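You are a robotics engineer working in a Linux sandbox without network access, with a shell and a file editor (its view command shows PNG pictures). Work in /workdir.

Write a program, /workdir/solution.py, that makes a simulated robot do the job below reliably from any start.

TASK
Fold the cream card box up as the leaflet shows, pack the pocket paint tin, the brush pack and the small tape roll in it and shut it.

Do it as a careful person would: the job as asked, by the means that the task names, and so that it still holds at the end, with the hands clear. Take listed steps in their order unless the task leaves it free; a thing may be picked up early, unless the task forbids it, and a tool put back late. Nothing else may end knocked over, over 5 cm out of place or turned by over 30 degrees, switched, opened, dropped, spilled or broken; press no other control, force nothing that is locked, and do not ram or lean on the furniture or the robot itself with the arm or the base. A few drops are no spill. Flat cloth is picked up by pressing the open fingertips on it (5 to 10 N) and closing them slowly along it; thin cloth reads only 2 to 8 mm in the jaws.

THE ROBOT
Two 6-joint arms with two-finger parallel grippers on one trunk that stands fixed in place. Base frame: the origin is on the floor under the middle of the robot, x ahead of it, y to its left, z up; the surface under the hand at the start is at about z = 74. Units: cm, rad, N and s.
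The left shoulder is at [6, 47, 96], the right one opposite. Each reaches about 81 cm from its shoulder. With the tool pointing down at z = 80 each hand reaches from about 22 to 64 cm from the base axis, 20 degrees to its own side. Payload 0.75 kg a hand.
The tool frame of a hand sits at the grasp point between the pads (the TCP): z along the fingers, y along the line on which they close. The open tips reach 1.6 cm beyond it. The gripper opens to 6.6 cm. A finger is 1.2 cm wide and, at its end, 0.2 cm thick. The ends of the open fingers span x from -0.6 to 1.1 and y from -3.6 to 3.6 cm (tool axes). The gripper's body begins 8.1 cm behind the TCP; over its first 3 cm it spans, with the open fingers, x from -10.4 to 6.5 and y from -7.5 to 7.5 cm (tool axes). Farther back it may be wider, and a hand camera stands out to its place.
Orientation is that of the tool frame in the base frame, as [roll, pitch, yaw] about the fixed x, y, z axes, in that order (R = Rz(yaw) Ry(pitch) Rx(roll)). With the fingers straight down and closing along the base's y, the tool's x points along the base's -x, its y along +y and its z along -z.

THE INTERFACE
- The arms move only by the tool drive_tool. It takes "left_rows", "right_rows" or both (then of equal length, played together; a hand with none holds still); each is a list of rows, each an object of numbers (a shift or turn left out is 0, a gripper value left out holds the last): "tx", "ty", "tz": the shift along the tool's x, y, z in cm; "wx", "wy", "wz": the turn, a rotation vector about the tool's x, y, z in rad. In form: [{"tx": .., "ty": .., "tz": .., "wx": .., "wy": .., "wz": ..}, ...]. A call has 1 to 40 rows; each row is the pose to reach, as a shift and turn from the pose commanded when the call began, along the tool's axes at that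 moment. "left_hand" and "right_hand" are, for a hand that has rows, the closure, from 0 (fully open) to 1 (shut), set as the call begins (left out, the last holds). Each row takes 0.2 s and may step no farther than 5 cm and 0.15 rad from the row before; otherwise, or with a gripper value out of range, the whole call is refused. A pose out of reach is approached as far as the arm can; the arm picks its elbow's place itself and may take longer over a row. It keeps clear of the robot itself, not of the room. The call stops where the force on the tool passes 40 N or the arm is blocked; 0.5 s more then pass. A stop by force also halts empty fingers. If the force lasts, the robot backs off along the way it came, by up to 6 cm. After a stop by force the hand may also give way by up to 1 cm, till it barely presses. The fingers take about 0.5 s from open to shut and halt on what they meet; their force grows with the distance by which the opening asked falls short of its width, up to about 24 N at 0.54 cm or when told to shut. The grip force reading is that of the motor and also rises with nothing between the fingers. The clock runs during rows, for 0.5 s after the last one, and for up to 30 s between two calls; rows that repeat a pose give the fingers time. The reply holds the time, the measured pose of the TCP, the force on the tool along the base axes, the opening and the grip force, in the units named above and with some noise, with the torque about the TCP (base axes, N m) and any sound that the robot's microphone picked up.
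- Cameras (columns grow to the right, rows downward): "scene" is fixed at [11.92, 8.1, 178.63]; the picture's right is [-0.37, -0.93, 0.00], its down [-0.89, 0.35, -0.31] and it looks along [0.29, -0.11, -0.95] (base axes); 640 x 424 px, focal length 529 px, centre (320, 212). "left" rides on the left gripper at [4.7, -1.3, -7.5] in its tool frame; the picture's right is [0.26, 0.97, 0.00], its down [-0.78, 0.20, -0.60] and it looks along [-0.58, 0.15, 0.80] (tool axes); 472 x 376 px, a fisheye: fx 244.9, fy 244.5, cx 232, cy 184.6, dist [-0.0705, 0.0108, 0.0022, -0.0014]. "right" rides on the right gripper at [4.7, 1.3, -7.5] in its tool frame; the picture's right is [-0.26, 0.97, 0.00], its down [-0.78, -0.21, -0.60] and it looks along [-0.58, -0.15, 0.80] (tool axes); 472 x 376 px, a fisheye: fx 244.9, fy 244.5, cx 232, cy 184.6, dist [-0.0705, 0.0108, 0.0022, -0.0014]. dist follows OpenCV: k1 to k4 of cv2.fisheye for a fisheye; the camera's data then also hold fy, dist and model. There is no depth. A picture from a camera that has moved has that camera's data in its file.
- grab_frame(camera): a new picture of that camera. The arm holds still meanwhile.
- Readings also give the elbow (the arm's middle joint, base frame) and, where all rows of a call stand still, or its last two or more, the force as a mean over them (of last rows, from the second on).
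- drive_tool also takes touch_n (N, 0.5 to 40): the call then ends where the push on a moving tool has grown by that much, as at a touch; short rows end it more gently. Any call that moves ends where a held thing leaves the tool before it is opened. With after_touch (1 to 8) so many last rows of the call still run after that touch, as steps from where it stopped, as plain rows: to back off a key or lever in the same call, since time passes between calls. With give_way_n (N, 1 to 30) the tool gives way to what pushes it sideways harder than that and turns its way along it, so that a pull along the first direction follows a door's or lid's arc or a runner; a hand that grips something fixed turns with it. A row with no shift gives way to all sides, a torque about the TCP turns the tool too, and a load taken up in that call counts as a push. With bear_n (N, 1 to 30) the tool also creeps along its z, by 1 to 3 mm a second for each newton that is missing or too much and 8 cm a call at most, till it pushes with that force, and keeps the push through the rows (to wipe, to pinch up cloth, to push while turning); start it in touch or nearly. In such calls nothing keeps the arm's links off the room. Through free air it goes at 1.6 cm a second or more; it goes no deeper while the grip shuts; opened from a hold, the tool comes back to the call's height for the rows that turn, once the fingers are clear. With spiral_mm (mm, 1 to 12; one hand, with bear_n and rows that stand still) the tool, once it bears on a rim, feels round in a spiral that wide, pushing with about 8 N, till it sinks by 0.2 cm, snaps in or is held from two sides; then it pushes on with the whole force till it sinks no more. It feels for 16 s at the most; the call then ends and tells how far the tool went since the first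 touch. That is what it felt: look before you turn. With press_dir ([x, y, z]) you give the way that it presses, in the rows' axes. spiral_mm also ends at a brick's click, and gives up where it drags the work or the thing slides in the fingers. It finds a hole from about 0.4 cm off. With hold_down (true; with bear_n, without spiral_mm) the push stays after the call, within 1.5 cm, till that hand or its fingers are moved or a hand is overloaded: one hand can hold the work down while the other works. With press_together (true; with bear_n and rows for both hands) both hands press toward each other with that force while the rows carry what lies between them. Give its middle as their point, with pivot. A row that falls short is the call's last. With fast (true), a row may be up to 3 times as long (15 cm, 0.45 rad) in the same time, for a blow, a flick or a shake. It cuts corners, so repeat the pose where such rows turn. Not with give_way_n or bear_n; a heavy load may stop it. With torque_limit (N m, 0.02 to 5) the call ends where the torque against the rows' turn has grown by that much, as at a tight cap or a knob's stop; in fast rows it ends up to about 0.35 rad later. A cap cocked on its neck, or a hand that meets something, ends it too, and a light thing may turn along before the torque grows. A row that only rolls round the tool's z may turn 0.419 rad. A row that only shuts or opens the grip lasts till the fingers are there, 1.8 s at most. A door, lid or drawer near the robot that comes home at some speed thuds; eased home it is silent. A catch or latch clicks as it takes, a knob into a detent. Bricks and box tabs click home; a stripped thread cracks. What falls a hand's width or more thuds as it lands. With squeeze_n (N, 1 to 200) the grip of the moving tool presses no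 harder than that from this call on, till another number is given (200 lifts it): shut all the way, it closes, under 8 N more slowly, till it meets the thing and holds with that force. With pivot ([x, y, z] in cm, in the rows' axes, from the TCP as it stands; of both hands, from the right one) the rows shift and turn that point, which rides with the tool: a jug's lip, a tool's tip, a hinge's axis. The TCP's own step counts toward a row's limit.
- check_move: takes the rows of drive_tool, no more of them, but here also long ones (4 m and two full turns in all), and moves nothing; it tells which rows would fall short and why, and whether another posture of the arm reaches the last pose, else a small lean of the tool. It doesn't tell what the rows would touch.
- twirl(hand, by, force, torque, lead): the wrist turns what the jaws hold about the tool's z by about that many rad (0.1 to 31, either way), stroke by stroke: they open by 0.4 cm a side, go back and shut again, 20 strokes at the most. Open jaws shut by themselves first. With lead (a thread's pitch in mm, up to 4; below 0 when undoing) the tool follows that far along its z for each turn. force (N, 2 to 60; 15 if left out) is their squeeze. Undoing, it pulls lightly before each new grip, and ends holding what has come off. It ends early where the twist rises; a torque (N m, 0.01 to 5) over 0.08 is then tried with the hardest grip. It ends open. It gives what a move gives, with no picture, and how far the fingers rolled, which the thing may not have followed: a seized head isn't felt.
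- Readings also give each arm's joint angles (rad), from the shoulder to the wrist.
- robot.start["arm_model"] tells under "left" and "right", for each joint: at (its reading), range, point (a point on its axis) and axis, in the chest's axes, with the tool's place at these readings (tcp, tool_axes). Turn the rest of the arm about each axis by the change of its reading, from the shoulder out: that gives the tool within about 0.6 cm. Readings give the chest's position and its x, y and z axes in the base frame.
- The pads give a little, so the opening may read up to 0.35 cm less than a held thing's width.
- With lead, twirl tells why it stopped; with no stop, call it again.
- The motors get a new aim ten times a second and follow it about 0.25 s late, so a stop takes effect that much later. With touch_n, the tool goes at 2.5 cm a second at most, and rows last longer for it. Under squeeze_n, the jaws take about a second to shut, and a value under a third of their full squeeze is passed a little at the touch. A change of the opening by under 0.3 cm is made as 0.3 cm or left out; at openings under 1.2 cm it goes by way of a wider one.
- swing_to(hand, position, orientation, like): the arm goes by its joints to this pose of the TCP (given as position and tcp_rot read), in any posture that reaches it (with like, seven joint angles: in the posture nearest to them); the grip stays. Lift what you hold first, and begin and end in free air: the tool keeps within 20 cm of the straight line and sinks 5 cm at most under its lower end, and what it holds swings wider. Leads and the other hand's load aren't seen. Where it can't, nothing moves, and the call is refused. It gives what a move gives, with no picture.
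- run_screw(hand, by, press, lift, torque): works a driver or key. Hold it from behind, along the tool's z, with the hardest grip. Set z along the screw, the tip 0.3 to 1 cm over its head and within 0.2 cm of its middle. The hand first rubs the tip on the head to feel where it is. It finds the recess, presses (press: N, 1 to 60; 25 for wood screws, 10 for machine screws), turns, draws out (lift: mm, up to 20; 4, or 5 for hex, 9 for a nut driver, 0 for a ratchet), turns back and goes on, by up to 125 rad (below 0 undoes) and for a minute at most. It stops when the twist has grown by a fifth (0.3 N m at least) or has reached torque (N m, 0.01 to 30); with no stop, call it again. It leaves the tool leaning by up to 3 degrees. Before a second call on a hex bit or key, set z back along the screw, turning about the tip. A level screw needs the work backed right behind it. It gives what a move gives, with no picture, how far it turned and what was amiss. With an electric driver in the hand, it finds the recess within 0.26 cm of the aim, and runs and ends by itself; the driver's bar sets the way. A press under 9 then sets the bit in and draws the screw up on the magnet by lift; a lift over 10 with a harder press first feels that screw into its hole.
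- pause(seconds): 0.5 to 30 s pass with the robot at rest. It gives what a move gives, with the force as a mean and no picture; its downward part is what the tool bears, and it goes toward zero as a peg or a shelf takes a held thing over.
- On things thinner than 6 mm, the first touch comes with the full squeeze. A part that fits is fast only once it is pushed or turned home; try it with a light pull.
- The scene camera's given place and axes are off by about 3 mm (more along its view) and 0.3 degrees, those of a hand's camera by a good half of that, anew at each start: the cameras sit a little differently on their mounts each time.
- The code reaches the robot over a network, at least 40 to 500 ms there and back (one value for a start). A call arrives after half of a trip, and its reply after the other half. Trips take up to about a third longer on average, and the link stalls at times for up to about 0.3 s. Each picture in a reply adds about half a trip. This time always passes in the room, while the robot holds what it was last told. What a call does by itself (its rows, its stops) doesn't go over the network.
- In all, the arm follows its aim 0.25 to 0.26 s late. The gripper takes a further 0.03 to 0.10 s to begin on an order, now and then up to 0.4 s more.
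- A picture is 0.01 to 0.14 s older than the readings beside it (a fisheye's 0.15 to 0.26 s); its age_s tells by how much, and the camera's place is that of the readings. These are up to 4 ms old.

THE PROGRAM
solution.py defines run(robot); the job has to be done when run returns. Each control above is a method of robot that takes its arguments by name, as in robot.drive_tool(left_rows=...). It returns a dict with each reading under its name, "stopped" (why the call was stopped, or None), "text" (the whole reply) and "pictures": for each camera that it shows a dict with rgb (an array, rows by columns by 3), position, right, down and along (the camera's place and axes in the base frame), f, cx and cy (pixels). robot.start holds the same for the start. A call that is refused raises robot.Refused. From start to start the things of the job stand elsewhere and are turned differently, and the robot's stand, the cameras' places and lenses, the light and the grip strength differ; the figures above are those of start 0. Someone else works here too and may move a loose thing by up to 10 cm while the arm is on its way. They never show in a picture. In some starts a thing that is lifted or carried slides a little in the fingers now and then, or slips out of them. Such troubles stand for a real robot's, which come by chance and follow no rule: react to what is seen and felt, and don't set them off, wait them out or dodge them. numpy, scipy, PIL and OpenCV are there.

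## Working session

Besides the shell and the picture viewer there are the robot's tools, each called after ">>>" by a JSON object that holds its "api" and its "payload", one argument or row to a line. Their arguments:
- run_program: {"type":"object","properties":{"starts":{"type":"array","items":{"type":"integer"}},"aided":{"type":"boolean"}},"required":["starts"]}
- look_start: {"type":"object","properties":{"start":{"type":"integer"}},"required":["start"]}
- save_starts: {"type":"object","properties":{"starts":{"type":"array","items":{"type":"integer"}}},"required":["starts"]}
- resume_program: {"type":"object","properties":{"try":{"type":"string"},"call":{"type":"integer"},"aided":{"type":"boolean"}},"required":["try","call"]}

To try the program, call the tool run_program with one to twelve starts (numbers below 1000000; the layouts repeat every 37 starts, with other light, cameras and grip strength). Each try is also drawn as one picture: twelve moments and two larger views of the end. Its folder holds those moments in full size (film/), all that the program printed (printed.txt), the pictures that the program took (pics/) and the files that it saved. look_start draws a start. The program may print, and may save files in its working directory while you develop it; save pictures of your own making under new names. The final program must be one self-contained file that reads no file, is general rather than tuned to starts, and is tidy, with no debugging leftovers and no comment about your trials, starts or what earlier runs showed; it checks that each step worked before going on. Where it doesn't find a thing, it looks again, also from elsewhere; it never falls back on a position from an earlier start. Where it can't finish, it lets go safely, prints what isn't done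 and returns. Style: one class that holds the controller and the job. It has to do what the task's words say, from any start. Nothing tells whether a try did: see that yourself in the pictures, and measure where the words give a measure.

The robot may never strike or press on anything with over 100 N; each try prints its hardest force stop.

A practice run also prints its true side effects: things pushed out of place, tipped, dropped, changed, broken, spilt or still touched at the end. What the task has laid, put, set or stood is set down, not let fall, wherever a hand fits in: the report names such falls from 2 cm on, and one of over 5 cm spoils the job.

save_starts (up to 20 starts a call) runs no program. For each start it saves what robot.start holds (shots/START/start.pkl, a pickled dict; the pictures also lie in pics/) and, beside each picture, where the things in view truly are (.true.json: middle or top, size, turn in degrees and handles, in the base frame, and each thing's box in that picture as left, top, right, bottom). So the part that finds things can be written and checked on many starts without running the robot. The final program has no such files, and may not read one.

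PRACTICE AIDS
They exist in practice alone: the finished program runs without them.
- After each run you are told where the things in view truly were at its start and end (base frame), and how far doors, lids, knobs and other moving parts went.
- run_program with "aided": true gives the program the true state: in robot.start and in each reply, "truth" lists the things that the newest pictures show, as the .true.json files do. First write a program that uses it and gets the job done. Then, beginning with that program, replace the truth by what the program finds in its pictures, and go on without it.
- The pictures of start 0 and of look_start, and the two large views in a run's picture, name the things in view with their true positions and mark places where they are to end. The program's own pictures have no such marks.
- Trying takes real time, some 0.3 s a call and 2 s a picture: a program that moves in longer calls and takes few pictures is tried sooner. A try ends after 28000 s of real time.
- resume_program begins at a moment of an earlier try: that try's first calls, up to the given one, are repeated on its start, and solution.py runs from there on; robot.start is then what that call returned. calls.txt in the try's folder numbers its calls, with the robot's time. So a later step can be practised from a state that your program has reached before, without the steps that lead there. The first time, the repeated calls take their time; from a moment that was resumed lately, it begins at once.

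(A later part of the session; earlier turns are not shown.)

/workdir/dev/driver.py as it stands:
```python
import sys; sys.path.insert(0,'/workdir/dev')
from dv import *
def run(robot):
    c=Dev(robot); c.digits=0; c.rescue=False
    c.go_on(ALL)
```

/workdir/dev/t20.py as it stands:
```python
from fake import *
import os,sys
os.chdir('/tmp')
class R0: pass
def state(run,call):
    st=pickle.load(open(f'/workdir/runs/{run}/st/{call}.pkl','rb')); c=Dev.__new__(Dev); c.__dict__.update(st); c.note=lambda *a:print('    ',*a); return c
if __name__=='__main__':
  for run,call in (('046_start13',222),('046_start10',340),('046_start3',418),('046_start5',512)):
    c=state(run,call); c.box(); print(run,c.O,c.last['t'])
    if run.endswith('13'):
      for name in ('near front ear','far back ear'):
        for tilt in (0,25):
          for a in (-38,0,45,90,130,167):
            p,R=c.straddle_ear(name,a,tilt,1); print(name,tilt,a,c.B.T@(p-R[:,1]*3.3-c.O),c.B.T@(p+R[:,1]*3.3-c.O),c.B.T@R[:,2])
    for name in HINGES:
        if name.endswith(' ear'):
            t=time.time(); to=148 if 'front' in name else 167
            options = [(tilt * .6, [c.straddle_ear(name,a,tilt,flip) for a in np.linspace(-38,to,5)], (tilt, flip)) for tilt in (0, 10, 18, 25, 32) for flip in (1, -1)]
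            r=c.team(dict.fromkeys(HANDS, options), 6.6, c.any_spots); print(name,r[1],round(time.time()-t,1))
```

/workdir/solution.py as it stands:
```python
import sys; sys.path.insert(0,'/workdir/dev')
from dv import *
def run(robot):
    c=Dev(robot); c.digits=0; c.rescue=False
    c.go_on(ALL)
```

View /tmp/a.png

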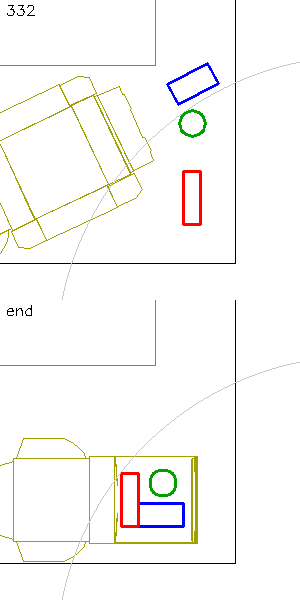

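```bash
cd /workdir/dev; export OMP_NUM_THREADS=1 OPENBLAS_NUM_THREADS=1; time python3 t50.py 360:700
```

```text
492 FAIL RuntimeError('packing the paint tin') tbl 25,-22 br1 ta0 | y3 | br0 pa70 slide pa -6,6 m1.6 pa69 slide pa 1,-1 m2.1 pa68 slide pa -1,1 m2.1 pa69 slide pa 1,-1 m2.1 pa68 slide pa -1,1 m2.1 pa69 slide pa 1,-1 m2.1 5s
339 of 340
real	5m4.797s
user	9m3.581s
sys	0m59.131s
```

```bash
cd /workdir/dev; ./mk; cp driver.py ../solution.py
```

```text
(no output)
```

>>> {"api": "run_program", "payload": {
  "starts": [3,41,44,47,53,52,54,51,46,48,75,86],
  "aided": true
}}

```text
start 3: the program ran to its end; ended at 2229 s after 1050 calls; force stops 0; side effects: none; picture: runs/074_start3/film.png
truly, at the start (base frame, cm): cream card box middle [38.8, 17.7, 74.1], turned 36.0 degrees; pocket paint tin middle [64.3, -14.1, 74.8], turned -2.0 degrees; cream card box inside top [38.7, 17.8, 74.3], turned 36.0 degrees; brush pack middle [34.0, -5.6, 74.8], turned -11.0 degrees; small tape roll middle [34.2, -15.3, 74.9], turned 36.0 degrees; cream card box left side middle [29.7, 11.2, 74.1], turned to 0.0 degrees (shut 90.0, open 0.0); cream card box left back ear middle [23.6, 19.8, 74.1], turned to 0.0 degrees (shut 90.0, open 0.0); cream card box left front ear middle [36.0, 2.5, 74.1], turned to -0.0 degrees (shut 90.0, open 0.0); cream card box back wall middle [32.6, 26.3, 74.1], turned to -0.0 degrees (shut 90.0, open 0.0); cream card box front wall middle [45.0, 9.0, 74.1], turned to -0.0 degrees (shut 90.0, open 0.0); cream card box wall top middle [46.6, 6.8, 74.1], turned to -0.0 degrees (shut 90.0, open 0.0); cream card box right side middle [47.8, 24.2, 74.1], turned to 0.0 degrees (shut 90.0, open 0.0); cream card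 box inner wall middle [48.2, 4.5, 74.1], turned to -0.0 degrees (shut 90.0, open 0.0); cream card box left lid wing middle [18.4, 28.9, 74.1], turned to 0.0 degrees (shut 90.0, open 0.0); cream card box right back ear middle [41.7, 32.7, 74.1], turned to 0.0 degrees (shut 90.0, open 0.0); cream card box lid middle [26.7, 34.5, 74.1], turned to -0.0 degrees (shut 90.0, open 0.0)
truly, at the end (base frame, cm): cream card box inside top [37.9, -10.2, 74.3], turned -3.0 degrees; cream card box wall top middle [37.5, -18.2, 79.0], turned to 94.0 degrees (shut 90.0, open 0.0); cream card box front wall middle [37.5, -18.5, 76.6], turned to 89.4 degrees (shut 90.0, open 0.0); cream card box inner wall middle [37.5, -17.8, 76.6], turned to 85.1 degrees (shut 90.0, open 0.0); cream card box left side middle [29.3, -9.9, 76.6], turned to 91.5 degrees (shut 90.0, open 0.0); cream card box left lid wing middle [30.0, -9.5, 76.9], turned to 97.8 degrees (shut 90.0, open 0.0); cream card box lid middle [37.9, -9.6, 78.8], turned to 94.5 degrees (shut 90.0, open 0.0); cream card box back wall middle [38.3, -2.1, 76.6], turned to 87.6 degrees (shut 90.0, open 0.0); cream card box right side middle [46.5, -10.8, 76.6], turned to 91.5 degrees (shut 90.0, open 0.0); violet paint pot middle [37.1, 58.8, 75.2], turned 90.0 degrees; ochre paint pot middle [43.7, 58.8, 75.2], turned 90.0 degrees; box leaflet middle [70.4, 11.9, 87.3], turned -90.0 degrees
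truly, parts that move: cream card box left side turns from 90 (shut) to 0 (open) degrees: 0 at the start, 0 to 157.6 on the way, 91.5 at the end; cream card box left back ear turns from 90 (shut) to 0 (open) degrees: 0 at the start, -67.8 to 165.5 on the way, 89.5 at the end; cream card box left front ear turns from 90 (shut) to 0 (open) degrees: -0 at the start, -67.8 to 143.3 on the way, 89.6 at the end; cream card box back wall turns from 90 (shut) to 0 (open) degrees: -0 at the start, -1.2 to 90.6 on the way, 87.6 at the end; cream card box front wall turns from 90 (shut) to 0 (open) degrees: -0 at the start, -0 to 90.6 on the way, 89.4 at the end; cream card box wall top turns from 90 (shut) to 0 (open) degrees: -0 at the start, -0.1 to 94 on the way, 94 at the end; cream card box right side turns from 90 (shut) to 0 (open) degrees: 0 at the start, 0 to 158.6 on the way, 91.5 at the end; cream card box inner wall turns from 90 (shut) to 0 (open) degrees: -0 at the start, -0 to 112.1 on the way, 85.1 at the end
The box is folded, packed and shut.
N=92.0 nb=90.0 nf=90.0 bk=88.0 fr=89.0 rim=94.0 F=92.0 in=85.0 nw=98.0 fb=90.0 lid=94.0 fw=101.0 flap=85.0 ff=90.0 B=37.9,-10.3,0.0/-3/0

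start 41: the program ran to its end; ended at 2298 s after 1084 calls; force stops 1, the hardest at 40 N; side effects: none; picture: runs/074_start41/film.png
truly, at the start (base frame, cm): cream card box middle [44.3, 5.4, 74.1], turned -7.0 degrees; pocket paint tin middle [63.2, -18.0, 74.8], turned -57.0 degrees; cream card box inside top [44.3, 5.6, 74.3], turned -7.0 degrees; brush pack middle [42.5, -19.5, 74.8], turned 140.0 degrees; small tape roll middle [27.4, -16.0, 74.9], turned -57.0 degrees; cream card box left side middle [33.2, 6.8, 74.1], turned to 0.0 degrees (shut 90.0, open 0.0); cream card box left front ear middle [31.9, -3.9, 74.1], turned to -0.0 degrees (shut 90.0, open 0.0); cream card box left back ear middle [34.6, 17.3, 74.1], turned to 0.0 degrees (shut 90.0, open 0.0); cream card box front wall middle [42.9, -5.2, 74.1], turned to -0.0 degrees (shut 90.0, open 0.0); cream card box wall top middle [42.6, -7.9, 74.1], turned to -0.0 degrees (shut 90.0, open 0.0); cream card box back wall middle [45.6, 15.9, 74.1], turned to -0.0 degrees (shut 90.0, open 0.0); cream card box inner wall middle [42.2, -10.6, 74.1], turned to 0.0 degrees (shut 90.0, open 0.0); cream card box left lid wing middle [36.9, 27.5, 74.1], turned to 0.0 degrees (shut 90.0, open 0.0); cream card box right side middle [55.3, 4.0, 74.1], turned to 0.0 degrees (shut 90.0, open 0.0); cream card box lid middle [46.9, 25.9, 74.1], turned to 0.0 degrees (shut 90.0, open 0.0); cream card box right front ear middle [53.9, -6.7, 74.1], turned to -0.0 degrees (shut 90.0, open 0.0)
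truly, at the end (base frame, cm): cream card box middle [38.3, -7.4, 74.1], turned -1.0 degrees; cream card box inside top [38.3, -7.2, 74.3], turned -1.0 degrees; cream card box wall top middle [38.1, -15.2, 79.0], turned to 94.7 degrees (shut 90.0, open 0.0); cream card box front wall middle [38.1, -15.5, 76.6], turned to 89.5 degrees (shut 90.0, open 0.0); cream card box inner wall middle [38.1, -14.8, 76.6], turned to 84.4 degrees (shut 90.0, open 0.0); cream card box left side middle [29.7, -7.1, 76.6], turned to 91.5 degrees (shut 90.0, open 0.0); cream card box left lid wing middle [30.5, -6.7, 76.8], turned to 99.9 degrees (shut 90.0, open 0.0); cream card box lid middle [38.3, -6.7, 78.7], turned to 94.8 degrees (shut 90.0, open 0.0); cream card box back wall middle [38.5, 0.9, 76.6], turned to 87.6 degrees (shut 90.0, open 0.0); cream card box right side middle [46.9, -7.6, 76.6], turned to 91.5 degrees (shut 90.0, open 0.0); violet paint pot middle [37.1, 53.8, 75.2], turned 90.0 degrees; ochre paint pot middle [43.7, 53.8, 75.2], turned 90.0 degrees; round mixing cup middle [51.7, 55.0, 74.9], turned 90.0 degrees; box leaflet middle [68.7, 12.9, 87.3], turned -92.0 degrees; turquoise paint pot middle [43.7, 60.2, 75.2], turned 90.0 degrees
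truly, parts that move: cream card box left side turns from 90 (shut) to 0 (open) degrees: 0 at the start, 0 to 158.7 on the way, 91.5 at the end; cream card box left front ear turns from 90 (shut) to 0 (open) degrees: -0 at the start, -71.4 to 140.7 on the way, 89.6 at the end; cream card box left back ear turns from 90 (shut) to 0 (open) degrees: 0 at the start, -71.4 to 163.5 on the way, 89.5 at the end; cream card box front wall turns from 90 (shut) to 0 (open) degrees: -0 at the start, -0 to 90.6 on the way, 89.5 at the end; cream card box wall top turns from 90 (shut) to 0 (open) degrees: -0 at the start, -0.7 to 95.2 on the way, 94.7 at the end; cream card box back wall turns from 90 (shut) to 0 (open) degrees: -0 at the start, -1.4 to 90.7 on the way, 87.6 at the end; cream card box inner wall turns from 90 (shut) to 0 (open) degrees: 0 at the start, 0 to 110.6 on the way, 84.4 at the end; cream card box left lid wing turns from 90 (shut) to 0 (open) degrees: 0 at the start, 0 to 169.1 on the way, 99.9 at the end
The box is folded, packed and shut.
N=92.0 nf=90.0 nb=90.0 fr=90.0 rim=95.0 bk=88.0 in=84.0 nw=100.0 F=92.0 lid=95.0 ff=90.0 flap=85.0 fb=90.0 fw=98.0 B=38.3,-7.4,0.0/-1/0

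start 44: the program ran to its end; ended at 2643 s after 1066 calls; force stops 1, the hardest at 40 N; side effects: none; picture: runs/074_start44/film.png
truly, at the start (base frame, cm): cream card box middle [40.8, 24.9, 74.1], turned -16.0 degrees; pocket paint tin middle [53.0, -7.5, 74.8], turned 91.0 degrees; cream card box inside top [40.9, 25.0, 74.3], turned -16.0 degrees; brush pack middle [33.8, 0.9, 74.8], turned -158.0 degrees; small tape roll middle [37.9, -9.1, 74.9], turned 159.0 degrees; cream card box left side middle [30.2, 27.9, 74.1], turned to 0.0 degrees (shut 90.0, open 0.0); cream card box left back ear middle [33.1, 38.1, 74.1], turned to 0.0 degrees (shut 90.0, open 0.0); cream card box back wall middle [43.8, 35.1, 74.1], turned to -0.0 degrees (shut 90.0, open 0.0); cream card box inner wall middle [36.4, 9.3, 74.1], turned to 0.0 degrees (shut 90.0, open 0.0); cream card box left front ear middle [27.2, 17.6, 74.1], turned to -0.0 degrees (shut 90.0, open 0.0); cream card box front wall middle [37.9, 14.6, 74.1], turned to -0.0 degrees (shut 90.0, open 0.0); cream card box left lid wing middle [37.0, 47.9, 74.1], turned to 0.0 degrees (shut 90.0, open 0.0); cream card box lid middle [46.6, 44.8, 74.1], turned to 0.0 degrees (shut 90.0, open 0.0); cream card box right side middle [51.5, 21.8, 74.1], turned to 0.0 degrees (shut 90.0, open 0.0); cream card box wall top middle [37.1, 12.0, 74.1], turned to -0.0 degrees (shut 90.0, open 0.0); cream card box right back ear middle [54.4, 31.9, 74.1], turned to 0.0 degrees (shut 90.0, open 0.0)
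truly, at the end (base frame, cm): cream card box inside top [38.2, -8.0, 74.3], turned -2.0 degrees; cream card box wall top middle [37.9, -16.0, 79.0], turned to 92.6 degrees (shut 90.0, open 0.0); cream card box front wall middle [37.9, -16.3, 76.6], turned to 89.4 degrees (shut 90.0, open 0.0); cream card box inner wall middle [37.9, -15.6, 76.6], turned to 86.6 degrees (shut 90.0, open 0.0); cream card box left side middle [29.6, -7.9, 76.6], turned to 91.5 degrees (shut 90.0, open 0.0); cream card box left lid wing middle [30.2, -7.4, 76.8], turned to 97.3 degrees (shut 90.0, open 0.0); cream card box lid middle [38.2, -7.5, 78.7], turned to 94.8 degrees (shut 90.0, open 0.0); cream card box back wall middle [38.4, 0.1, 76.6], turned to 87.6 degrees (shut 90.0, open 0.0); cream card box right side middle [46.7, -8.4, 76.6], turned to 91.5 degrees (shut 90.0, open 0.0); box leaflet middle [69.6, 19.6, 87.3], turned -90.0 degrees; grey paint pot middle [30.5, 63.8, 75.2], turned 90.0 degrees; violet paint pot middle [37.1, 63.8, 75.2], turned 90.0 degrees; ochre paint pot middle [43.7, 63.8, 75.2], turned 90.0 degrees
truly, parts that move: cream card box left side turns from 90 (shut) to 0 (open) degrees: 0 at the start, 0 to 159.8 on the way, 91.5 at the end; cream card box left back ear turns from 90 (shut) to 0 (open) degrees: 0 at the start, -75.1 to 160.3 on the way, 89.5 at the end; cream card box back wall turns from 90 (shut) to 0 (open) degrees: -0 at the start, -1.2 to 90.6 on the way, 87.6 at the end; cream card box inner wall turns from 90 (shut) to 0 (open) degrees: 0 at the start, -0.1 to 140.6 on the way, 86.6 at the end; cream card box left front ear turns from 90 (shut) to 0 (open) degrees: -0 at the start, -75.1 to 142.8 on the way, 89.6 at the end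; cream card box front wall turns from 90 (shut) to 0 (open) degrees: -0 at the start, -0 to 90.7 on the way, 89.4 at the end; cream card box left lid wing turns from 90 (shut) to 0 (open) degrees: 0 at the start, 0 to 164.2 on the way, 97.3 at the end; cream card box lid turns from 90 (shut) to 0 (open) degrees: 0 at the start, -0.6 to 94.9 on the way, 94.8 at the end
The box is folded, packed and shut.
N=92.0 nb=90.0 bk=88.0 in=87.0 nf=90.0 fr=89.0 nw=97.0 lid=95.0 F=92.0 rim=93.0 fb=90.0 flap=85.0 ff=90.0 fw=99.0 B=38.2,-8.2,0.0/-2/0

start 47: the program ran to its end; ended at 2327 s after 993 calls; force stops 0; side effects: none; picture: runs/074_start47/film.png
truly, at the start (base frame, cm): cream card box middle [44.5, 18.7, 74.1], turned -6.0 degrees; pocket paint tin middle [59.6, -8.5, 74.8], turned -31.0 degrees; cream card box inside top [44.6, 18.9, 74.3], turned -6.0 degrees; brush pack middle [49.6, -9.4, 74.8], turned 98.0 degrees; small tape roll middle [61.6, -18.3, 74.9], turned 123.0 degrees; cream card box inner wall middle [42.9, 2.6, 74.1], turned to 0.0 degrees (shut 90.0, open 0.0); cream card box wall top middle [43.2, 5.3, 74.1], turned to -0.0 degrees (shut 90.0, open 0.0); cream card box left front ear middle [32.4, 9.1, 74.1], turned to -0.0 degrees (shut 90.0, open 0.0); cream card box front wall middle [43.5, 8.1, 74.1], turned to -0.0 degrees (shut 90.0, open 0.0); cream card box left side middle [33.5, 19.8, 74.1], turned to 0.0 degrees (shut 90.0, open 0.0); cream card box right front ear middle [54.5, 6.9, 74.1], turned to -0.0 degrees (shut 90.0, open 0.0); cream card box left back ear middle [34.6, 30.3, 74.1], turned to 0.0 degrees (shut 90.0, open 0.0); cream card box back wall middle [45.6, 29.3, 74.1], turned to -0.0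 degrees (shut 90.0, open 0.0); cream card box right side middle [55.6, 17.6, 74.1], turned to 0.0 degrees (shut 90.0, open 0.0); cream card box left lid wing middle [36.6, 40.6, 74.1], turned to 0.0 degrees (shut 90.0, open 0.0)
truly, at the end (base frame, cm): cream card box middle [40.5, -8.0, 74.1], turned -3.0 degrees; pocket paint tin middle [38.0, -9.0, 75.1], turned 87.0 degrees; cream card box inside top [40.5, -7.8, 74.3], turned -3.0 degrees; brush pack middle [40.7, -2.8, 75.1], turned 178.0 degrees; small tape roll middle [43.9, -9.9, 75.2], turned 120.0 degrees; cream card box wall top middle [40.1, -15.8, 79.0], turned to 94.7 degrees (shut 90.0, open 0.0); cream card box left front ear middle [34.5, -15.6, 76.5], turned to 89.6 degrees (shut 90.0, open 0.0); cream card box front wall middle [40.1, -16.1, 76.6], turned to 89.5 degrees (shut 90.0, open 0.0); cream card box inner wall middle [40.1, -15.4, 76.6], turned to 84.5 degrees (shut 90.0, open 0.0); cream card box lid flap middle [40.2, -15.0, 76.4], turned to 84.9 degrees (shut 90.0, open 0.0); cream card box left side middle [31.9, -7.6, 76.6], turned to 91.5 degrees (shut 90.0, open 0.0); cream card box left lid wing middle [32.6, -7.2, 76.8], turned to 99.2 degrees (shut 90.0, open 0.0); cream card box lid middle [40.5, -7.3, 78.7], turned to 94.8 degrees (shut 90.0, open 0.0); cream card box left back ear middle [35.0, 0.1, 76.5], turned to 89.5 degrees (shut 90.0, open 0.0); cream card box back wall middle [40.8, 0.3, 76.6], turned to 87.6 degrees (shut 90.0, open 0.0); cream card box right lid wing middle [48.3, -7.9, 76.8], turned to 100.7 degrees (shut 90.0, open 0.0)
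truly, parts that move: cream card box inner wall turns from 90 (shut) to 0 (open) degrees: 0 at the start, 0 to 109 on the way, 84.5 at the end; cream card box wall top turns from 90 (shut) to 0 (open) degrees: -0 at the start, -0 to 97.9 on the way, 94.7 at the end; cream card box left front ear turns from 90 (shut) to 0 (open) degrees: -0 at the start, -69.4 to 141.3 on the way, 89.6 at the end; cream card box front wall turns from 90 (shut) to 0 (open) degrees: -0 at the start, -0 to 91.8 on the way, 89.5 at the end; cream card box left side turns from 90 (shut) to 0 (open) degrees: 0 at the start, 0 to 158.1 on the way, 91.5 at the end; cream card box right front ear turns from 90 (shut) to 0 (open) degrees: -0 at the start, -58.5 to 143.8 on the way, 89.6 at the end; cream card box left back ear turns from 90 (shut) to 0 (open) degrees: 0 at the start, -69.3 to 162.6 on the way, 89.5 at the end; cream card box back wall turns from 90 (shut) to 0 (open) degrees: -0 at the start, -0.9 to 90.7 on the way, 87.6 at the end
The box is folded, packed and shut.
in=84.0 rim=95.0 nf=90.0 fr=90.0 N=92.0 ff=90.0 nb=90.0 bk=88.0 F=91.0 nw=99.0 flap=85.0 lid=95.0 fb=90.0 fw=101.0 B=40.5,-8.0,0.0/-3/0

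start 53: the program ran to its end; ended at 2678 s after 1224 calls; force stops 5, the hardest at 45 N; side effects: none; picture: runs/074_start53/film.png
truly, at the start (base frame, cm): cream card box middle [35.1, 8.8, 74.1], turned 14.0 degrees; pocket paint tin middle [51.7, -22.2, 74.8], turned -91.0 degrees; cream card box inside top [35.1, 9.0, 74.3], turned 14.0 degrees; brush pack middle [43.6, -18.8, 74.8], turned 75.0 degrees; small tape roll middle [30.5, -17.5, 74.9], turned -60.0 degrees; cream card box left side middle [24.3, 6.2, 74.1], turned to 0.0 degrees (shut 90.0, open 0.0); cream card box left front ear middle [26.8, -4.3, 74.1], turned to -0.0 degrees (shut 90.0, open 0.0); cream card box front wall middle [37.6, -1.5, 74.1], turned to -0.0 degrees (shut 90.0, open 0.0); cream card box left back ear middle [21.9, 16.5, 74.1], turned to 0.0 degrees (shut 90.0, open 0.0); cream card box back wall middle [32.6, 19.1, 74.1], turned to -0.0 degrees (shut 90.0, open 0.0); cream card box wall top middle [38.3, -4.3, 74.1], turned to -0.0 degrees (shut 90.0, open 0.0); cream card box inner wall middle [38.9, -6.9, 74.1], turned to 0.0 degrees (shut 90.0, open 0.0); cream card box right side middle [45.9, 11.4, 74.1], turned to 0.0 degrees (shut 90.0, open 0.0); cream card box right front ear middle [48.4, 0.9, 74.1], turned to -0.0 degrees (shut 90.0, open 0.0); cream card box right back ear middle [43.4, 21.7, 74.1], turned to 0.0 degrees (shut 90.0, open 0.0); cream card box left lid wing middle [20.4, 26.9, 74.1], turned to 0.0 degrees (shut 90.0, open 0.0)
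truly, at the end (base frame, cm): cream card box inside top [38.7, -9.4, 74.3], turned -4.0 degrees; cream card box wall top middle [38.1, -17.4, 79.0], turned to 92.5 degrees (shut 90.0, open 0.0); cream card box front wall middle [38.1, -17.7, 76.6], turned to 89.4 degrees (shut 90.0, open 0.0); cream card box inner wall middle [38.2, -17.0, 76.6], turned to 86.6 degrees (shut 90.0, open 0.0); cream card box back wall middle [39.2, -1.3, 76.6], turned to 87.6 degrees (shut 90.0, open 0.0); cream card box left side middle [30.1, -9.0, 76.6], turned to 91.4 degrees (shut 90.0, open 0.0); cream card box lid middle [38.7, -8.8, 78.7], turned to 94.8 degrees (shut 90.0, open 0.0); cream card box left lid wing middle [30.9, -8.6, 76.9], turned to 101.1 degrees (shut 90.0, open 0.0); grey paint pot middle [30.5, 48.8, 75.2], turned 90.0 degrees; violet paint pot middle [37.1, 48.8, 75.2], turned 90.0 degrees; cream card box right side middle [47.2, -10.1, 76.6], turned to 91.4 degrees (shut 90.0, open 0.0); ochre paint pot middle [43.7, 48.8, 75.2], turned 90.0 degrees; black paint pot middle [30.5, 55.2, 75.2], turned 90.0 degrees; lemon yellow paint pot middle [37.1, 55.2, 75.2], turned 90.0 degrees; round mixing cup middle [51.7, 50.0, 74.9], turned 90.0 degrees; turquoise paint pot middle [43.7, 55.2, 75.2], turned 90.0 degrees
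truly, parts that move: cream card box left side turns from 90 (shut) to 0 (open) degrees: 0 at the start, 0 to 159.2 on the way, 91.4 at the end; cream card box left front ear turns from 90 (shut) to 0 (open) degrees: -0 at the start, -73 to 145.2 on the way, 89.6 at the end; cream card box front wall turns from 90 (shut) to 0 (open) degrees: -0 at the start, -0 to 102.5 on the way, 89.4 at the end; cream card box left back ear turns from 90 (shut) to 0 (open) degrees: 0 at the start, -73 to 163.6 on the way, 89.5 at the end; cream card box back wall turns from 90 (shut) to 0 (open) degrees: -0 at the start, -1.2 to 90.6 on the way, 87.6 at the end; cream card box wall top turns from 90 (shut) to 0 (open) degrees: -0 at the start, -4.1 to 95.1 on the way, 92.5 at the end; cream card box inner wall turns from 90 (shut) to 0 (open) degrees: 0 at the start, 0 to 138.4 on the way, 86.6 at the end; cream card box right side turns from 90 (shut) to 0 (open) degrees: 0 at the start, 0 to 159.7 on the way, 91.4 at the end
The box is folded, packed and shut.
N=91.0 nf=90.0 fr=89.0 nb=90.0 bk=88.0 rim=92.0 in=87.0 F=91.0 ff=90.0 fb=90.0 nw=101.0 flap=85.0 lid=95.0 fw=102.0 B=38.7,-9.5,0.0/-4/0

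start 52: the program ran to its end; ended at 2183 s after 1037 calls; force stops 1, the hardest at 40 N; side effects: none; picture: runs/074_start52/film.png
truly, at the start (base frame, cm): cream card box middle [43.4, 24.2, 74.1], turned -7.0 degrees; pocket paint tin middle [37.7, -7.8, 74.8], turned 92.0 degrees; cream card box inside top [43.4, 24.3, 74.3], turned -7.0 degrees; brush pack middle [56.6, -3.0, 74.8], turned 112.0 degrees; small tape roll middle [31.2, -17.7, 74.9], turned 144.0 degrees; cream card box front wall middle [42.2, 13.6, 74.1], turned to -0.0 degrees (shut 90.0, open 0.0); cream card box left front ear middle [31.1, 14.8, 74.1], turned to -0.0 degrees (shut 90.0, open 0.0); cream card box left side middle [32.3, 25.4, 74.1], turned to -0.0 degrees (shut 90.0, open 0.0); cream card box wall top middle [41.9, 10.8, 74.1], turned to 0.0 degrees (shut 90.0, open 0.0); cream card box inner wall middle [41.5, 8.1, 74.1], turned to 0.0 degrees (shut 90.0, open 0.0); cream card box right front ear middle [53.2, 12.2, 74.1], turned to -0.0 degrees (shut 90.0, open 0.0); cream card box back wall middle [44.6, 34.7, 74.1], turned to 0.0 degrees (shut 90.0, open 0.0); cream card box left back ear middle [33.6, 35.9, 74.1], turned to 0.0 degrees (shut 90.0, open 0.0); cream card box right side middle [54.4, 22.9, 74.1], turned to 0.0 degrees (shut 90.0, open 0.0); cream card box right back ear middle [55.6, 33.4, 74.1], turned to 0.0 degrees (shut 90.0, open 0.0); cream card box lid middle [45.7, 44.8, 74.1], turned to 0.0 degrees (shut 90.0, open 0.0)
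truly, at the end (base frame, cm): cream card box middle [38.3, -8.0, 74.1], turned -1.0 degrees; pocket paint tin middle [35.3, -9.3, 75.1], turned -92.0 degrees; cream card box inside top [38.3, -7.8, 74.3], turned -1.0 degrees; brush pack middle [38.2, -3.1, 75.1], turned 178.0 degrees; small tape roll middle [41.5, -10.0, 75.2], turned 142.0 degrees; cream card box wall top middle [38.1, -15.8, 79.1], turned to 88.1 degrees (shut 90.0, open 0.0); cream card box left front ear middle [32.4, -15.7, 76.5], turned to 89.6 degrees (shut 90.0, open 0.0); cream card box front wall middle [38.1, -16.1, 76.6], turned to 89.4 degrees (shut 90.0, open 0.0); cream card box inner wall middle [38.1, -15.4, 76.7], turned to 91.1 degrees (shut 90.0, open 0.0); cream card box lid flap middle [38.1, -15.0, 76.4], turned to 84.9 degrees (shut 90.0, open 0.0); cream card box left side middle [29.7, -7.8, 76.6], turned to 91.5 degrees (shut 90.0, open 0.0); cream card box left lid wing middle [30.3, -7.3, 76.8], turned to 97.9 degrees (shut 90.0, open 0.0); cream card box lid middle [38.3, -7.3, 78.7], turned to 94.8 degrees (shut 90.0, open 0.0); cream card box left back ear middle [32.6, 0.0, 76.5], turned to 89.5 degrees (shut 90.0, open 0.0); cream card box back wall middle [38.4, 0.3, 76.6], turned to 87.6 degrees (shut 90.0, open 0.0); cream card box right lid wing middle [46.3, -7.7, 76.8], turned to 96.1 degrees (shut 90.0, open 0.0)
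truly, parts that move: cream card box front wall turns from 90 (shut) to 0 (open) degrees: -0 at the start, -0 to 90.7 on the way, 89.4 at the end; cream card box left front ear turns from 90 (shut) to 0 (open) degrees: -0 at the start, -70.5 to 148.2 on the way, 89.6 at the end; cream card box left side turns from 90 (shut) to 0 (open) degrees: -0 at the start, -0 to 158.4 on the way, 91.5 at the end; cream card box wall top turns from 90 (shut) to 0 (open) degrees: 0 at the start, -1.3 to 95 on the way, 88.1 at the end; cream card box inner wall turns from 90 (shut) to 0 (open) degrees: 0 at the start, 0 to 140.6 on the way, 91.1 at the end; cream card box right front ear turns from 90 (shut) to 0 (open) degrees: -0 at the start, -73.3 to 148.8 on the way, 89.6 at the end; cream card box back wall turns from 90 (shut) to 0 (open) degrees: 0 at the start, -1.2 to 90.8 on the way, 87.6 at the end; cream card box left back ear turns from 90 (shut) to 0 (open) degrees: 0 at the start, -70.5 to 168.5 on the way, 89.5 at the end
The box is folded, packed and shut.
fr=89.0 nf=90.0 N=92.0 rim=88.0 in=91.0 ff=90.0 bk=88.0 nb=90.0 F=92.0 fb=90.0 lid=95.0 nw=98.0 flap=85.0 fw=96.0 B=38.3,-8.0,0.0/-1/0

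start 54: the program ran to its end; ended at 2241 s after 911 calls; force stops 0; side effects: none; picture: runs/074_start54/film.png
truly, at the start (base frame, cm): cream card box middle [39.6, 13.9, 74.1], turned 3.0 degrees; pocket paint tin middle [57.5, -19.9, 74.8], turned 169.0 degrees; cream card box inside top [39.6, 14.1, 74.3], turned 3.0 degrees; brush pack middle [44.9, -19.0, 74.8], turned -116.0 degrees; small tape roll middle [34.6, -14.6, 74.9], turned 64.0 degrees; cream card box left side middle [28.5, 13.4, 74.1], turned to 0.0 degrees (shut 90.0, open 0.0); cream card box left front ear middle [29.0, 2.7, 74.1], turned to -0.0 degrees (shut 90.0, open 0.0); cream card box front wall middle [40.1, 3.3, 74.1], turned to -0.0 degrees (shut 90.0, open 0.0); cream card box wall top middle [40.2, 0.5, 74.1], turned to -0.0 degrees (shut 90.0, open 0.0); cream card box left back ear middle [28.0, 24.0, 74.1], turned to 0.0 degrees (shut 90.0, open 0.0); cream card box back wall middle [39.1, 24.5, 74.1], turned to -0.0 degrees (shut 90.0, open 0.0); cream card box inner wall middle [40.3, -2.2, 74.1], turned to 0.0 degrees (shut 90.0, open 0.0); cream card box right side middle [50.7, 14.4, 74.1], turned to 0.0 degrees (shut 90.0, open 0.0); cream card box right front ear middle [51.2, 3.7, 74.1], turned to -0.0 degrees (shut 90.0, open 0.0); cream card box right back ear middle [50.2, 25.0, 74.1], turned to 0.0 degrees (shut 90.0, open 0.0); cream card box left lid wing middle [28.6, 34.5, 74.1], turned to 0.0 degrees (shut 90.0, open 0.0)
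truly, at the end (base frame, cm): cream card box middle [38.0, -7.4, 74.1], turned 0.0 degrees; pocket paint tin middle [35.1, -8.4, 75.1], turned 90.0 degrees; cream card box inside top [38.0, -7.2, 74.3], turned 0.0 degrees; brush pack middle [37.9, -2.1, 75.1], turned 179.0 degrees; small tape roll middle [41.4, -9.4, 75.2], turned 64.0 degrees; cream card box wall top middle [38.0, -15.2, 79.0], turned to 93.4 degrees (shut 90.0, open 0.0); cream card box left front ear middle [32.3, -15.2, 76.5], turned to 89.6 degrees (shut 90.0, open 0.0); cream card box front wall middle [38.0, -15.6, 76.6], turned to 89.4 degrees (shut 90.0, open 0.0); cream card box inner wall middle [38.0, -14.9, 76.6], turned to 85.8 degrees (shut 90.0, open 0.0); cream card box lid flap middle [38.0, -14.4, 76.4], turned to 84.9 degrees (shut 90.0, open 0.0); cream card box left side middle [29.4, -7.3, 76.6], turned to 91.5 degrees (shut 90.0, open 0.0); cream card box left lid wing middle [30.1, -6.9, 76.8], turned to 99.1 degrees (shut 90.0, open 0.0); cream card box lid middle [38.0, -6.7, 78.7], turned to 94.8 degrees (shut 90.0, open 0.0); cream card box left back ear middle [32.2, 0.5, 76.5], turned to 89.5 degrees (shut 90.0, open 0.0); cream card box back wall middle [38.1, 0.9, 76.6], turned to 87.6 degrees (shut 90.0, open 0.0); cream card box right lid wing middle [45.9, -7.0, 76.8], turned to 100.4 degrees (shut 90.0, open 0.0)
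truly, parts that move: cream card box left side turns from 90 (shut) to 0 (open) degrees: 0 at the start, 0 to 157.7 on the way, 91.5 at the end; cream card box left front ear turns from 90 (shut) to 0 (open) degrees: -0 at the start, -68.1 to 148.5 on the way, 89.6 at the end; cream card box front wall turns from 90 (shut) to 0 (open) degrees: -0 at the start, -0 to 90.7 on the way, 89.4 at the end; cream card box wall top turns from 90 (shut) to 0 (open) degrees: -0 at the start, -2 to 94.8 on the way, 93.4 at the end; cream card box left back ear turns from 90 (shut) to 0 (open) degrees: 0 at the start, -68.1 to 161 on the way, 89.5 at the end; cream card box back wall turns from 90 (shut) to 0 (open) degrees: -0 at the start, -1.2 to 90.7 on the way, 87.6 at the end; cream card box inner wall turns from 90 (shut) to 0 (open) degrees: 0 at the start, 0 to 140.4 on the way, 85.8 at the end; cream card box right side turns from 90 (shut) to 0 (open) degrees: 0 at the start, 0 to 159 on the way, 91.5 at the end
The box is folded, packed and shut.
N=92.0 nf=90.0 fr=89.0 rim=93.0 nb=90.0 bk=88.0 in=86.0 F=92.0 ff=90.0 fb=90.0 nw=99.0 flap=85.0 lid=95.0 fw=100.0 B=38.0,-7.4,0.0/0/0

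start 51: the program ran to its end; ended at 2000 s after 955 calls; force stops 0; side effects: none; picture: runs/074_start51/film.png
truly, at the start (base frame, cm): cream card box middle [37.8, 10.7, 74.1], turned -7.0 degrees; pocket paint tin middle [36.5, -15.1, 74.8], turned 60.0 degrees; cream card box inside top [37.8, 10.9, 74.3], turned -7.0 degrees; brush pack middle [49.6, -14.1, 74.8], turned 90.0 degrees; small tape roll middle [57.1, -19.2, 74.9], turned 65.0 degrees; cream card box back wall middle [39.1, 21.3, 74.1], turned to -0.0 degrees (shut 90.0, open 0.0); cream card box left back ear middle [28.1, 22.6, 74.1], turned to 0.0 degrees (shut 90.0, open 0.0); cream card box left side middle [26.7, 12.1, 74.1], turned to 0.0 degrees (shut 90.0, open 0.0); cream card box right back ear middle [50.1, 19.8, 74.1], turned to 0.0 degrees (shut 90.0, open 0.0); cream card box right side middle [48.8, 9.3, 74.1], turned to 0.0 degrees (shut 90.0, open 0.0); cream card box lid middle [40.4, 31.3, 74.1], turned to 0.0 degrees (shut 90.0, open 0.0); cream card box front wall middle [36.4, 0.2, 74.1], turned to -0.0 degrees (shut 90.0, open 0.0); cream card box left lid wing middle [30.4, 32.9, 74.1], turned to 0.0 degrees (shut 90.0, open 0.0); cream card box right lid wing middle [50.4, 30.3, 74.1], turned to 0.0 degrees (shut 90.0, open 0.0); cream card box wall top middle [36.1, -2.6, 74.1], turned to -0.0 degrees (shut 90.0, open 0.0); cream card box left front ear middle [25.4, 1.5, 74.1], turned to -0.0 degrees (shut 90.0, open 0.0)
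truly, at the end (base frame, cm): cream card box middle [37.7, -7.8, 74.1], turned -1.0 degrees; pocket paint tin middle [34.8, -9.1, 75.1], turned -91.0 degrees; cream card box inside top [37.8, -7.6, 74.3], turned -1.0 degrees; brush pack middle [37.7, -2.8, 75.1], turned -1.0 degrees; small tape roll middle [41.0, -9.9, 75.2], turned 63.0 degrees; cream card box wall top middle [37.6, -15.7, 79.0], turned to 92.4 degrees (shut 90.0, open 0.0); cream card box left front ear middle [32.0, -15.6, 76.5], turned to 89.6 degrees (shut 90.0, open 0.0); cream card box front wall middle [37.6, -16.0, 76.6], turned to 89.4 degrees (shut 90.0, open 0.0); cream card box inner wall middle [37.6, -15.3, 76.6], turned to 86.7 degrees (shut 90.0, open 0.0); cream card box lid flap middle [37.6, -14.8, 76.4], turned to 84.9 degrees (shut 90.0, open 0.0); cream card box left side middle [29.2, -7.7, 76.6], turned to 91.5 degrees (shut 90.0, open 0.0); cream card box left lid wing middle [29.9, -7.2, 76.8], turned to 99.2 degrees (shut 90.0, open 0.0); cream card box lid middle [37.8, -7.1, 78.7], turned to 94.8 degrees (shut 90.0, open 0.0); cream card box left back ear middle [32.0, 0.1, 76.5], turned to 89.5 degrees (shut 90.0, open 0.0); cream card box back wall middle [37.9, 0.4, 76.6], turned to 87.6 degrees (shut 90.0, open 0.0); grey paint pot middle [30.5, 53.8, 75.2], turned 90.0 degrees
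truly, parts that move: cream card box back wall turns from 90 (shut) to 0 (open) degrees: -0 at the start, -1.2 to 90.6 on the way, 87.6 at the end; cream card box left back ear turns from 90 (shut) to 0 (open) degrees: 0 at the start, -71 to 159.8 on the way, 89.5 at the end; cream card box left side turns from 90 (shut) to 0 (open) degrees: 0 at the start, 0 to 158.6 on the way, 91.5 at the end; cream card box right back ear turns from 90 (shut) to 0 (open) degrees: 0 at the start, -68.8 to 162.5 on the way, 89.5 at the end; cream card box right side turns from 90 (shut) to 0 (open) degrees: 0 at the start, 0 to 159.1 on the way, 91.5 at the end; cream card box lid turns from 90 (shut) to 0 (open) degrees: 0 at the start, -0.7 to 94.9 on the way, 94.8 at the end; cream card box front wall turns from 90 (shut) to 0 (open) degrees: -0 at the start, -0 to 90.7 on the way, 89.4 at the end; cream card box left lid wing turns from 90 (shut) to 0 (open) degrees: 0 at the start, 0 to 168.7 on the way, 99.2 at the end
The box is folded, packed and shut.
bk=88.0 nb=90.0 N=92.0 fb=90.0 F=92.0 lid=95.0 fr=89.0 nw=99.0 fw=101.0 rim=92.0 nf=90.0 flap=85.0 in=87.0 ff=90.0 B=37.7,-7.8,0.0/-1/0

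start 46: the program ran to its end; ended at 2434 s after 1109 calls; force stops 3, the hardest at 40 N; side effects: none; picture: runs/074_start46/film.png
truly, at the start (base frame, cm): cream card box middle [45.7, 14.8, 74.1], turned -4.0 degrees; pocket paint tin middle [56.3, -12.9, 74.8], turned 56.0 degrees; cream card box inside top [45.7, 15.0, 74.3], turned -4.0 degrees; brush pack middle [47.2, -12.9, 74.8], turned 86.0 degrees; small tape roll middle [34.6, -14.4, 74.9], turned -2.0 degrees; cream card box left side middle [34.6, 15.6, 74.1], turned to 0.0 degrees (shut 90.0, open 0.0); cream card box left front ear middle [33.9, 4.9, 74.1], turned to -0.0 degrees (shut 90.0, open 0.0); cream card box left back ear middle [35.4, 26.1, 74.1], turned to 0.0 degrees (shut 90.0, open 0.0); cream card box front wall middle [44.9, 4.2, 74.1], turned to -0.0 degrees (shut 90.0, open 0.0); cream card box back wall middle [46.5, 25.4, 74.1], turned to -0.0 degrees (shut 90.0, open 0.0); cream card box wall top middle [44.7, 1.4, 74.1], turned to -0.0 degrees (shut 90.0, open 0.0); cream card box inner wall middle [44.5, -1.3, 74.1], turned to 0.0 degrees (shut 90.0, open 0.0); cream card box left lid wing middle [37.1, 36.5, 74.1], turned to 0.0 degrees (shut 90.0, open 0.0); cream card box right side middle [56.8, 14.0, 74.1], turned to 0.0 degrees (shut 90.0, open 0.0); cream card box lid middle [47.2, 35.5, 74.1], turned to 0.0 degrees (shut 90.0, open 0.0); cream card box right front ear middle [56.0, 3.3, 74.1], turned to -0.0 degrees (shut 90.0, open 0.0)
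truly, at the end (base frame, cm): cream card box middle [39.2, -8.3, 74.1], turned -2.0 degrees; pocket paint tin middle [36.2, -9.2, 75.1], turned 87.0 degrees; cream card box inside top [39.2, -8.1, 74.3], turned -2.0 degrees; brush pack middle [39.2, -3.0, 75.1], turned -2.0 degrees; small tape roll middle [42.5, -10.3, 75.2], turned -5.0 degrees; cream card box wall top middle [38.9, -16.1, 79.0], turned to 93.7 degrees (shut 90.0, open 0.0); cream card box left front ear middle [33.2, -15.9, 76.5], turned to 89.6 degrees (shut 90.0, open 0.0); cream card box front wall middle [38.8, -16.4, 76.6], turned to 89.4 degrees (shut 90.0, open 0.0); cream card box inner wall middle [38.9, -15.7, 76.6], turned to 85.5 degrees (shut 90.0, open 0.0); cream card box lid flap middle [38.9, -15.3, 76.4], turned to 84.8 degrees (shut 90.0, open 0.0); cream card box left side middle [30.6, -7.9, 76.6], turned to 91.5 degrees (shut 90.0, open 0.0); cream card box left lid wing middle [31.3, -7.5, 76.8], turned to 99.8 degrees (shut 90.0, open 0.0); cream card box lid middle [39.2, -7.5, 78.7], turned to 94.8 degrees (shut 90.0, open 0.0); cream card box left back ear middle [33.6, -0.2, 76.5], turned to 89.5 degrees (shut 90.0, open 0.0); cream card box back wall middle [39.5, 0.0, 76.6], turned to 87.6 degrees (shut 90.0, open 0.0); cream card box right lid wing middle [47.2, -8.1, 76.8], turned to 96.4 degrees (shut 90.0, open 0.0)
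truly, parts that move: cream card box left side turns from 90 (shut) to 0 (open) degrees: 0 at the start, 0 to 159.8 on the way, 91.5 at the end; cream card box left front ear turns from 90 (shut) to 0 (open) degrees: -0 at the start, -75 to 142.7 on the way, 89.6 at the end; cream card box left back ear turns from 90 (shut) to 0 (open) degrees: 0 at the start, -75 to 158.9 on the way, 89.5 at the end; cream card box front wall turns from 90 (shut) to 0 (open) degrees: -0 at the start, -0 to 90.5 on the way, 89.4 at the end; cream card box back wall turns from 90 (shut) to 0 (open) degrees: -0 at the start, -1.2 to 90.7 on the way, 87.6 at the end; cream card box wall top turns from 90 (shut) to 0 (open) degrees: -0 at the start, -3.4 to 95 on the way, 93.7 at the end; cream card box inner wall turns from 90 (shut) to 0 (open) degrees: 0 at the start, 0 to 115.3 on the way, 85.5 at the end; cream card box left lid wing turns from 90 (shut) to 0 (open) degrees: 0 at the start, 0 to 169.1 on the way, 99.8 at the end
The box is folded, packed and shut.
N=92.0 nf=90.0 nb=90.0 fr=89.0 bk=88.0 rim=94.0 in=86.0 nw=100.0 F=91.0 lid=95.0 ff=90.0 flap=85.0 fb=90.0 fw=96.0 B=39.2,-8.3,0.0/-2/0

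start 48: the program ran to its end; ended at 2195 s after 924 calls; force stops 0; side effects: none; picture: runs/074_start48/film.png
truly, at the start (base frame, cm): cream card box middle [44.7, 10.7, 74.1], turned 8.0 degrees; pocket paint tin middle [56.7, -13.9, 74.8], turned -46.0 degrees; cream card box inside top [44.7, 10.8, 74.3], turned 8.0 degrees; brush pack middle [40.5, -15.0, 74.8], turned 128.0 degrees; small tape roll middle [31.0, -21.1, 74.9], turned 178.0 degrees; cream card box inner wall middle [46.9, -5.4, 74.1], turned to 0.0 degrees (shut 90.0, open 0.0); cream card box left side middle [33.7, 9.2, 74.1], turned to 0.0 degrees (shut 90.0, open 0.0); cream card box left front ear middle [35.1, -1.5, 74.1], turned to -0.0 degrees (shut 90.0, open 0.0); cream card box wall top middle [46.5, -2.6, 74.1], turned to -0.0 degrees (shut 90.0, open 0.0); cream card box left back ear middle [32.3, 19.6, 74.1], turned to 0.0 degrees (shut 90.0, open 0.0); cream card box front wall middle [46.1, 0.1, 74.1], turned to -0.0 degrees (shut 90.0, open 0.0); cream card box back wall middle [43.2, 21.2, 74.1], turned to -0.0 degrees (shut 90.0, open 0.0); cream card box left lid wing middle [31.8, 30.1, 74.1], turned to 0.0 degrees (shut 90.0, open 0.0); cream card box right front ear middle [57.1, 1.5, 74.1], turned to -0.0 degrees (shut 90.0, open 0.0); cream card box right side middle [55.7, 12.2, 74.1], turned to 0.0 degrees (shut 90.0, open 0.0); cream card box lid middle [41.9, 31.2, 74.1], turned to 0.0 degrees (shut 90.0, open 0.0)
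truly, at the end (base frame, cm): cream card box inside top [37.8, -9.2, 74.3], turned -3.0 degrees; cream card box wall top middle [37.4, -17.2, 79.0], turned to 94.3 degrees (shut 90.0, open 0.0); cream card box front wall middle [37.4, -17.5, 76.6], turned to 89.5 degrees (shut 90.0, open 0.0); cream card box inner wall middle [37.4, -16.8, 76.6], turned to 84.9 degrees (shut 90.0, open 0.0); cream card box lid flap middle [37.4, -16.4, 76.4], turned to 84.8 degrees (shut 90.0, open 0.0); cream card box left side middle [29.3, -8.9, 76.6], turned to 91.5 degrees (shut 90.0, open 0.0); cream card box left lid wing middle [29.9, -8.5, 76.8], turned to 97.6 degrees (shut 90.0, open 0.0); cream card box lid middle [37.9, -8.7, 78.7], turned to 94.8 degrees (shut 90.0, open 0.0); cream card box back wall middle [38.3, -1.1, 76.6], turned to 87.6 degrees (shut 90.0, open 0.0); cream card box right side middle [46.4, -9.8, 76.6], turned to 91.5 degrees (shut 90.0, open 0.0); violet paint pot middle [37.1, 53.8, 75.2], turned 90.0 degrees; ochre paint pot middle [43.7, 53.8, 75.2], turned 90.0 degrees; lemon yellow paint pot middle [37.1, 60.2, 75.2], turned 90.0 degrees; box leaflet middle [70.3, 16.1, 87.3], turned -90.0 degrees; round mixing cup middle [51.7, 55.0, 74.9], turned 90.0 degrees; turquoise paint pot middle [43.7, 60.2, 75.2], turned 90.0 degrees
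truly, parts that move: cream card box inner wall turns from 90 (shut) to 0 (open) degrees: 0 at the start, 0 to 110.4 on the way, 84.9 at the end; cream card box left side turns from 90 (shut) to 0 (open) degrees: 0 at the start, 0 to 159.3 on the way, 91.5 at the end; cream card box left front ear turns from 90 (shut) to 0 (open) degrees: -0 at the start, -73.4 to 148.8 on the way, 89.6 at the end; cream card box wall top turns from 90 (shut) to 0 (open) degrees: -0 at the start, -0 to 98 on the way, 94.3 at the end; cream card box left back ear turns from 90 (shut) to 0 (open) degrees: 0 at the start, -73.3 to 160 on the way, 89.5 at the end; cream card box front wall turns from 90 (shut) to 0 (open) degrees: -0 at the start, -0 to 90.6 on the way, 89.5 at the end; cream card box back wall turns from 90 (shut) to 0 (open) degrees: -0 at the start, -1.3 to 90.7 on the way, 87.6 at the end; cream card box left lid wing turns from 90 (shut) to 0 (open) degrees: 0 at the start, 0 to 165.5 on the way, 97.6 at the end
The box is folded, packed and shut.
in=85.0 N=92.0 nf=90.0 rim=94.0 nb=90.0 fr=90.0 bk=88.0 nw=98.0 ff=90.0 F=92.0 lid=95.0 flap=85.0 fw=96.0 fb=90.0 B=37.8,-9.4,0.0/-3/0

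start 75: the program ran to its end; ended at 2173 s after 923 calls; force stops 0; side effects: none; picture: runs/074_start75/film.png
truly, at the start (base frame, cm): cream card box middle [36.8, 12.5, 74.1], turned 7.0 degrees; pocket paint tin middle [35.1, -20.9, 74.8], turned -109.0 degrees; cream card box inside top [36.8, 12.7, 74.3], turned 7.0 degrees; brush pack middle [48.5, -20.4, 74.8], turned 43.0 degrees; small tape roll middle [49.7, -9.9, 74.9], turned 159.0 degrees; cream card box left side middle [25.8, 11.1, 74.1], turned to 0.0 degrees (shut 90.0, open 0.0); cream card box back wall middle [35.5, 23.1, 74.1], turned to -0.0 degrees (shut 90.0, open 0.0); cream card box front wall middle [38.2, 2.0, 74.1], turned to -0.0 degrees (shut 90.0, open 0.0); cream card box left back ear middle [24.5, 21.6, 74.1], turned to 0.0 degrees (shut 90.0, open 0.0); cream card box left front ear middle [27.2, 0.5, 74.1], turned to -0.0 degrees (shut 90.0, open 0.0); cream card box right side middle [47.8, 13.9, 74.1], turned to 0.0 degrees (shut 90.0, open 0.0); cream card box wall top middle [38.5, -0.8, 74.1], turned to -0.0 degrees (shut 90.0, open 0.0); cream card box inner wall middle [38.8, -3.5, 74.1], turned to 0.0 degrees (shut 90.0, open 0.0); cream card box right back ear middle [46.5, 24.4, 74.1], turned to 0.0 degrees (shut 90.0, open 0.0); cream card box right front ear middle [49.2, 3.2, 74.1], turned to -0.0 degrees (shut 90.0, open 0.0); cream card box lid middle [34.2, 33.1, 74.1], turned to 0.0 degrees (shut 90.0, open 0.0)
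truly, at the end (base frame, cm): cream card box inside top [38.6, -7.9, 74.3], turned -2.0 degrees; cream card box wall top middle [38.3, -15.9, 79.1], turned to 89.7 degrees (shut 90.0, open 0.0); cream card box front wall middle [38.3, -16.2, 76.6], turned to 89.4 degrees (shut 90.0, open 0.0); cream card box inner wall middle [38.3, -15.5, 76.6], turned to 89.4 degrees (shut 90.0, open 0.0); cream card box left side middle [30.0, -7.8, 76.6], turned to 91.5 degrees (shut 90.0, open 0.0); cream card box left lid wing middle [30.6, -7.3, 76.8], turned to 97.3 degrees (shut 90.0, open 0.0); cream card box lid middle [38.6, -7.4, 78.7], turned to 94.8 degrees (shut 90.0, open 0.0); cream card box back wall middle [38.9, 0.2, 76.6], turned to 87.6 degrees (shut 90.0, open 0.0); cream card box right side middle [47.2, -8.4, 76.6], turned to 91.5 degrees (shut 90.0, open 0.0); grey paint pot middle [30.5, 53.8, 75.2], turned 90.0 degrees; violet paint pot middle [37.1, 53.8, 75.2], turned 90.0 degrees; ochre paint pot middle [43.7, 53.8, 75.2], turned 90.0 degrees; lemon yellow paint pot middle [37.1, 60.2, 75.2], turned 90.0 degrees; box leaflet middle [68.6, 16.3, 87.3], turned -91.0 degrees; round mixing cup middle [51.7, 55.0, 74.9], turned 90.0 degrees; turquoise paint pot middle [43.7, 60.2, 75.2], turned 90.0 degrees
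truly, parts that move: cream card box left side turns from 90 (shut) to 0 (open) degrees: 0 at the start, 0 to 159.2 on the way, 91.5 at the end; cream card box back wall turns from 90 (shut) to 0 (open) degrees: -0 at the start, -1.2 to 90.7 on the way, 87.6 at the end; cream card box front wall turns from 90 (shut) to 0 (open) degrees: -0 at the start, -0 to 90.7 on the way, 89.4 at the end; cream card box left back ear turns from 90 (shut) to 0 (open) degrees: 0 at the start, -73.2 to 162.8 on the way, 89.5 at the end; cream card box left front ear turns from 90 (shut) to 0 (open) degrees: -0 at the start, -73.2 to 150.9 on the way, 89.6 at the end; cream card box right side turns from 90 (shut) to 0 (open) degrees: 0 at the start, 0 to 156.5 on the way, 91.5 at the end; cream card box wall top turns from 90 (shut) to 0 (open) degrees: -0 at the start, -1.6 to 94.4 on the way, 89.7 at the end; cream card box inner wall turns from 90 (shut) to 0 (open) degrees: 0 at the start, 0 to 140.4 on the way, 89.4 at the end
The box is folded, packed and shut.
N=92.0 bk=88.0 fr=89.0 nb=90.0 nf=90.0 F=92.0 rim=90.0 in=89.0 fb=90.0 ff=90.0 lid=95.0 flap=85.0 nw=97.0 fw=101.0 B=38.6,-8.1,0.0/-2/0

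start 86: the program ran to its end; ended at 1938 s after 912 calls; force stops 0; side effects: none; picture: runs/074_start86/film.png
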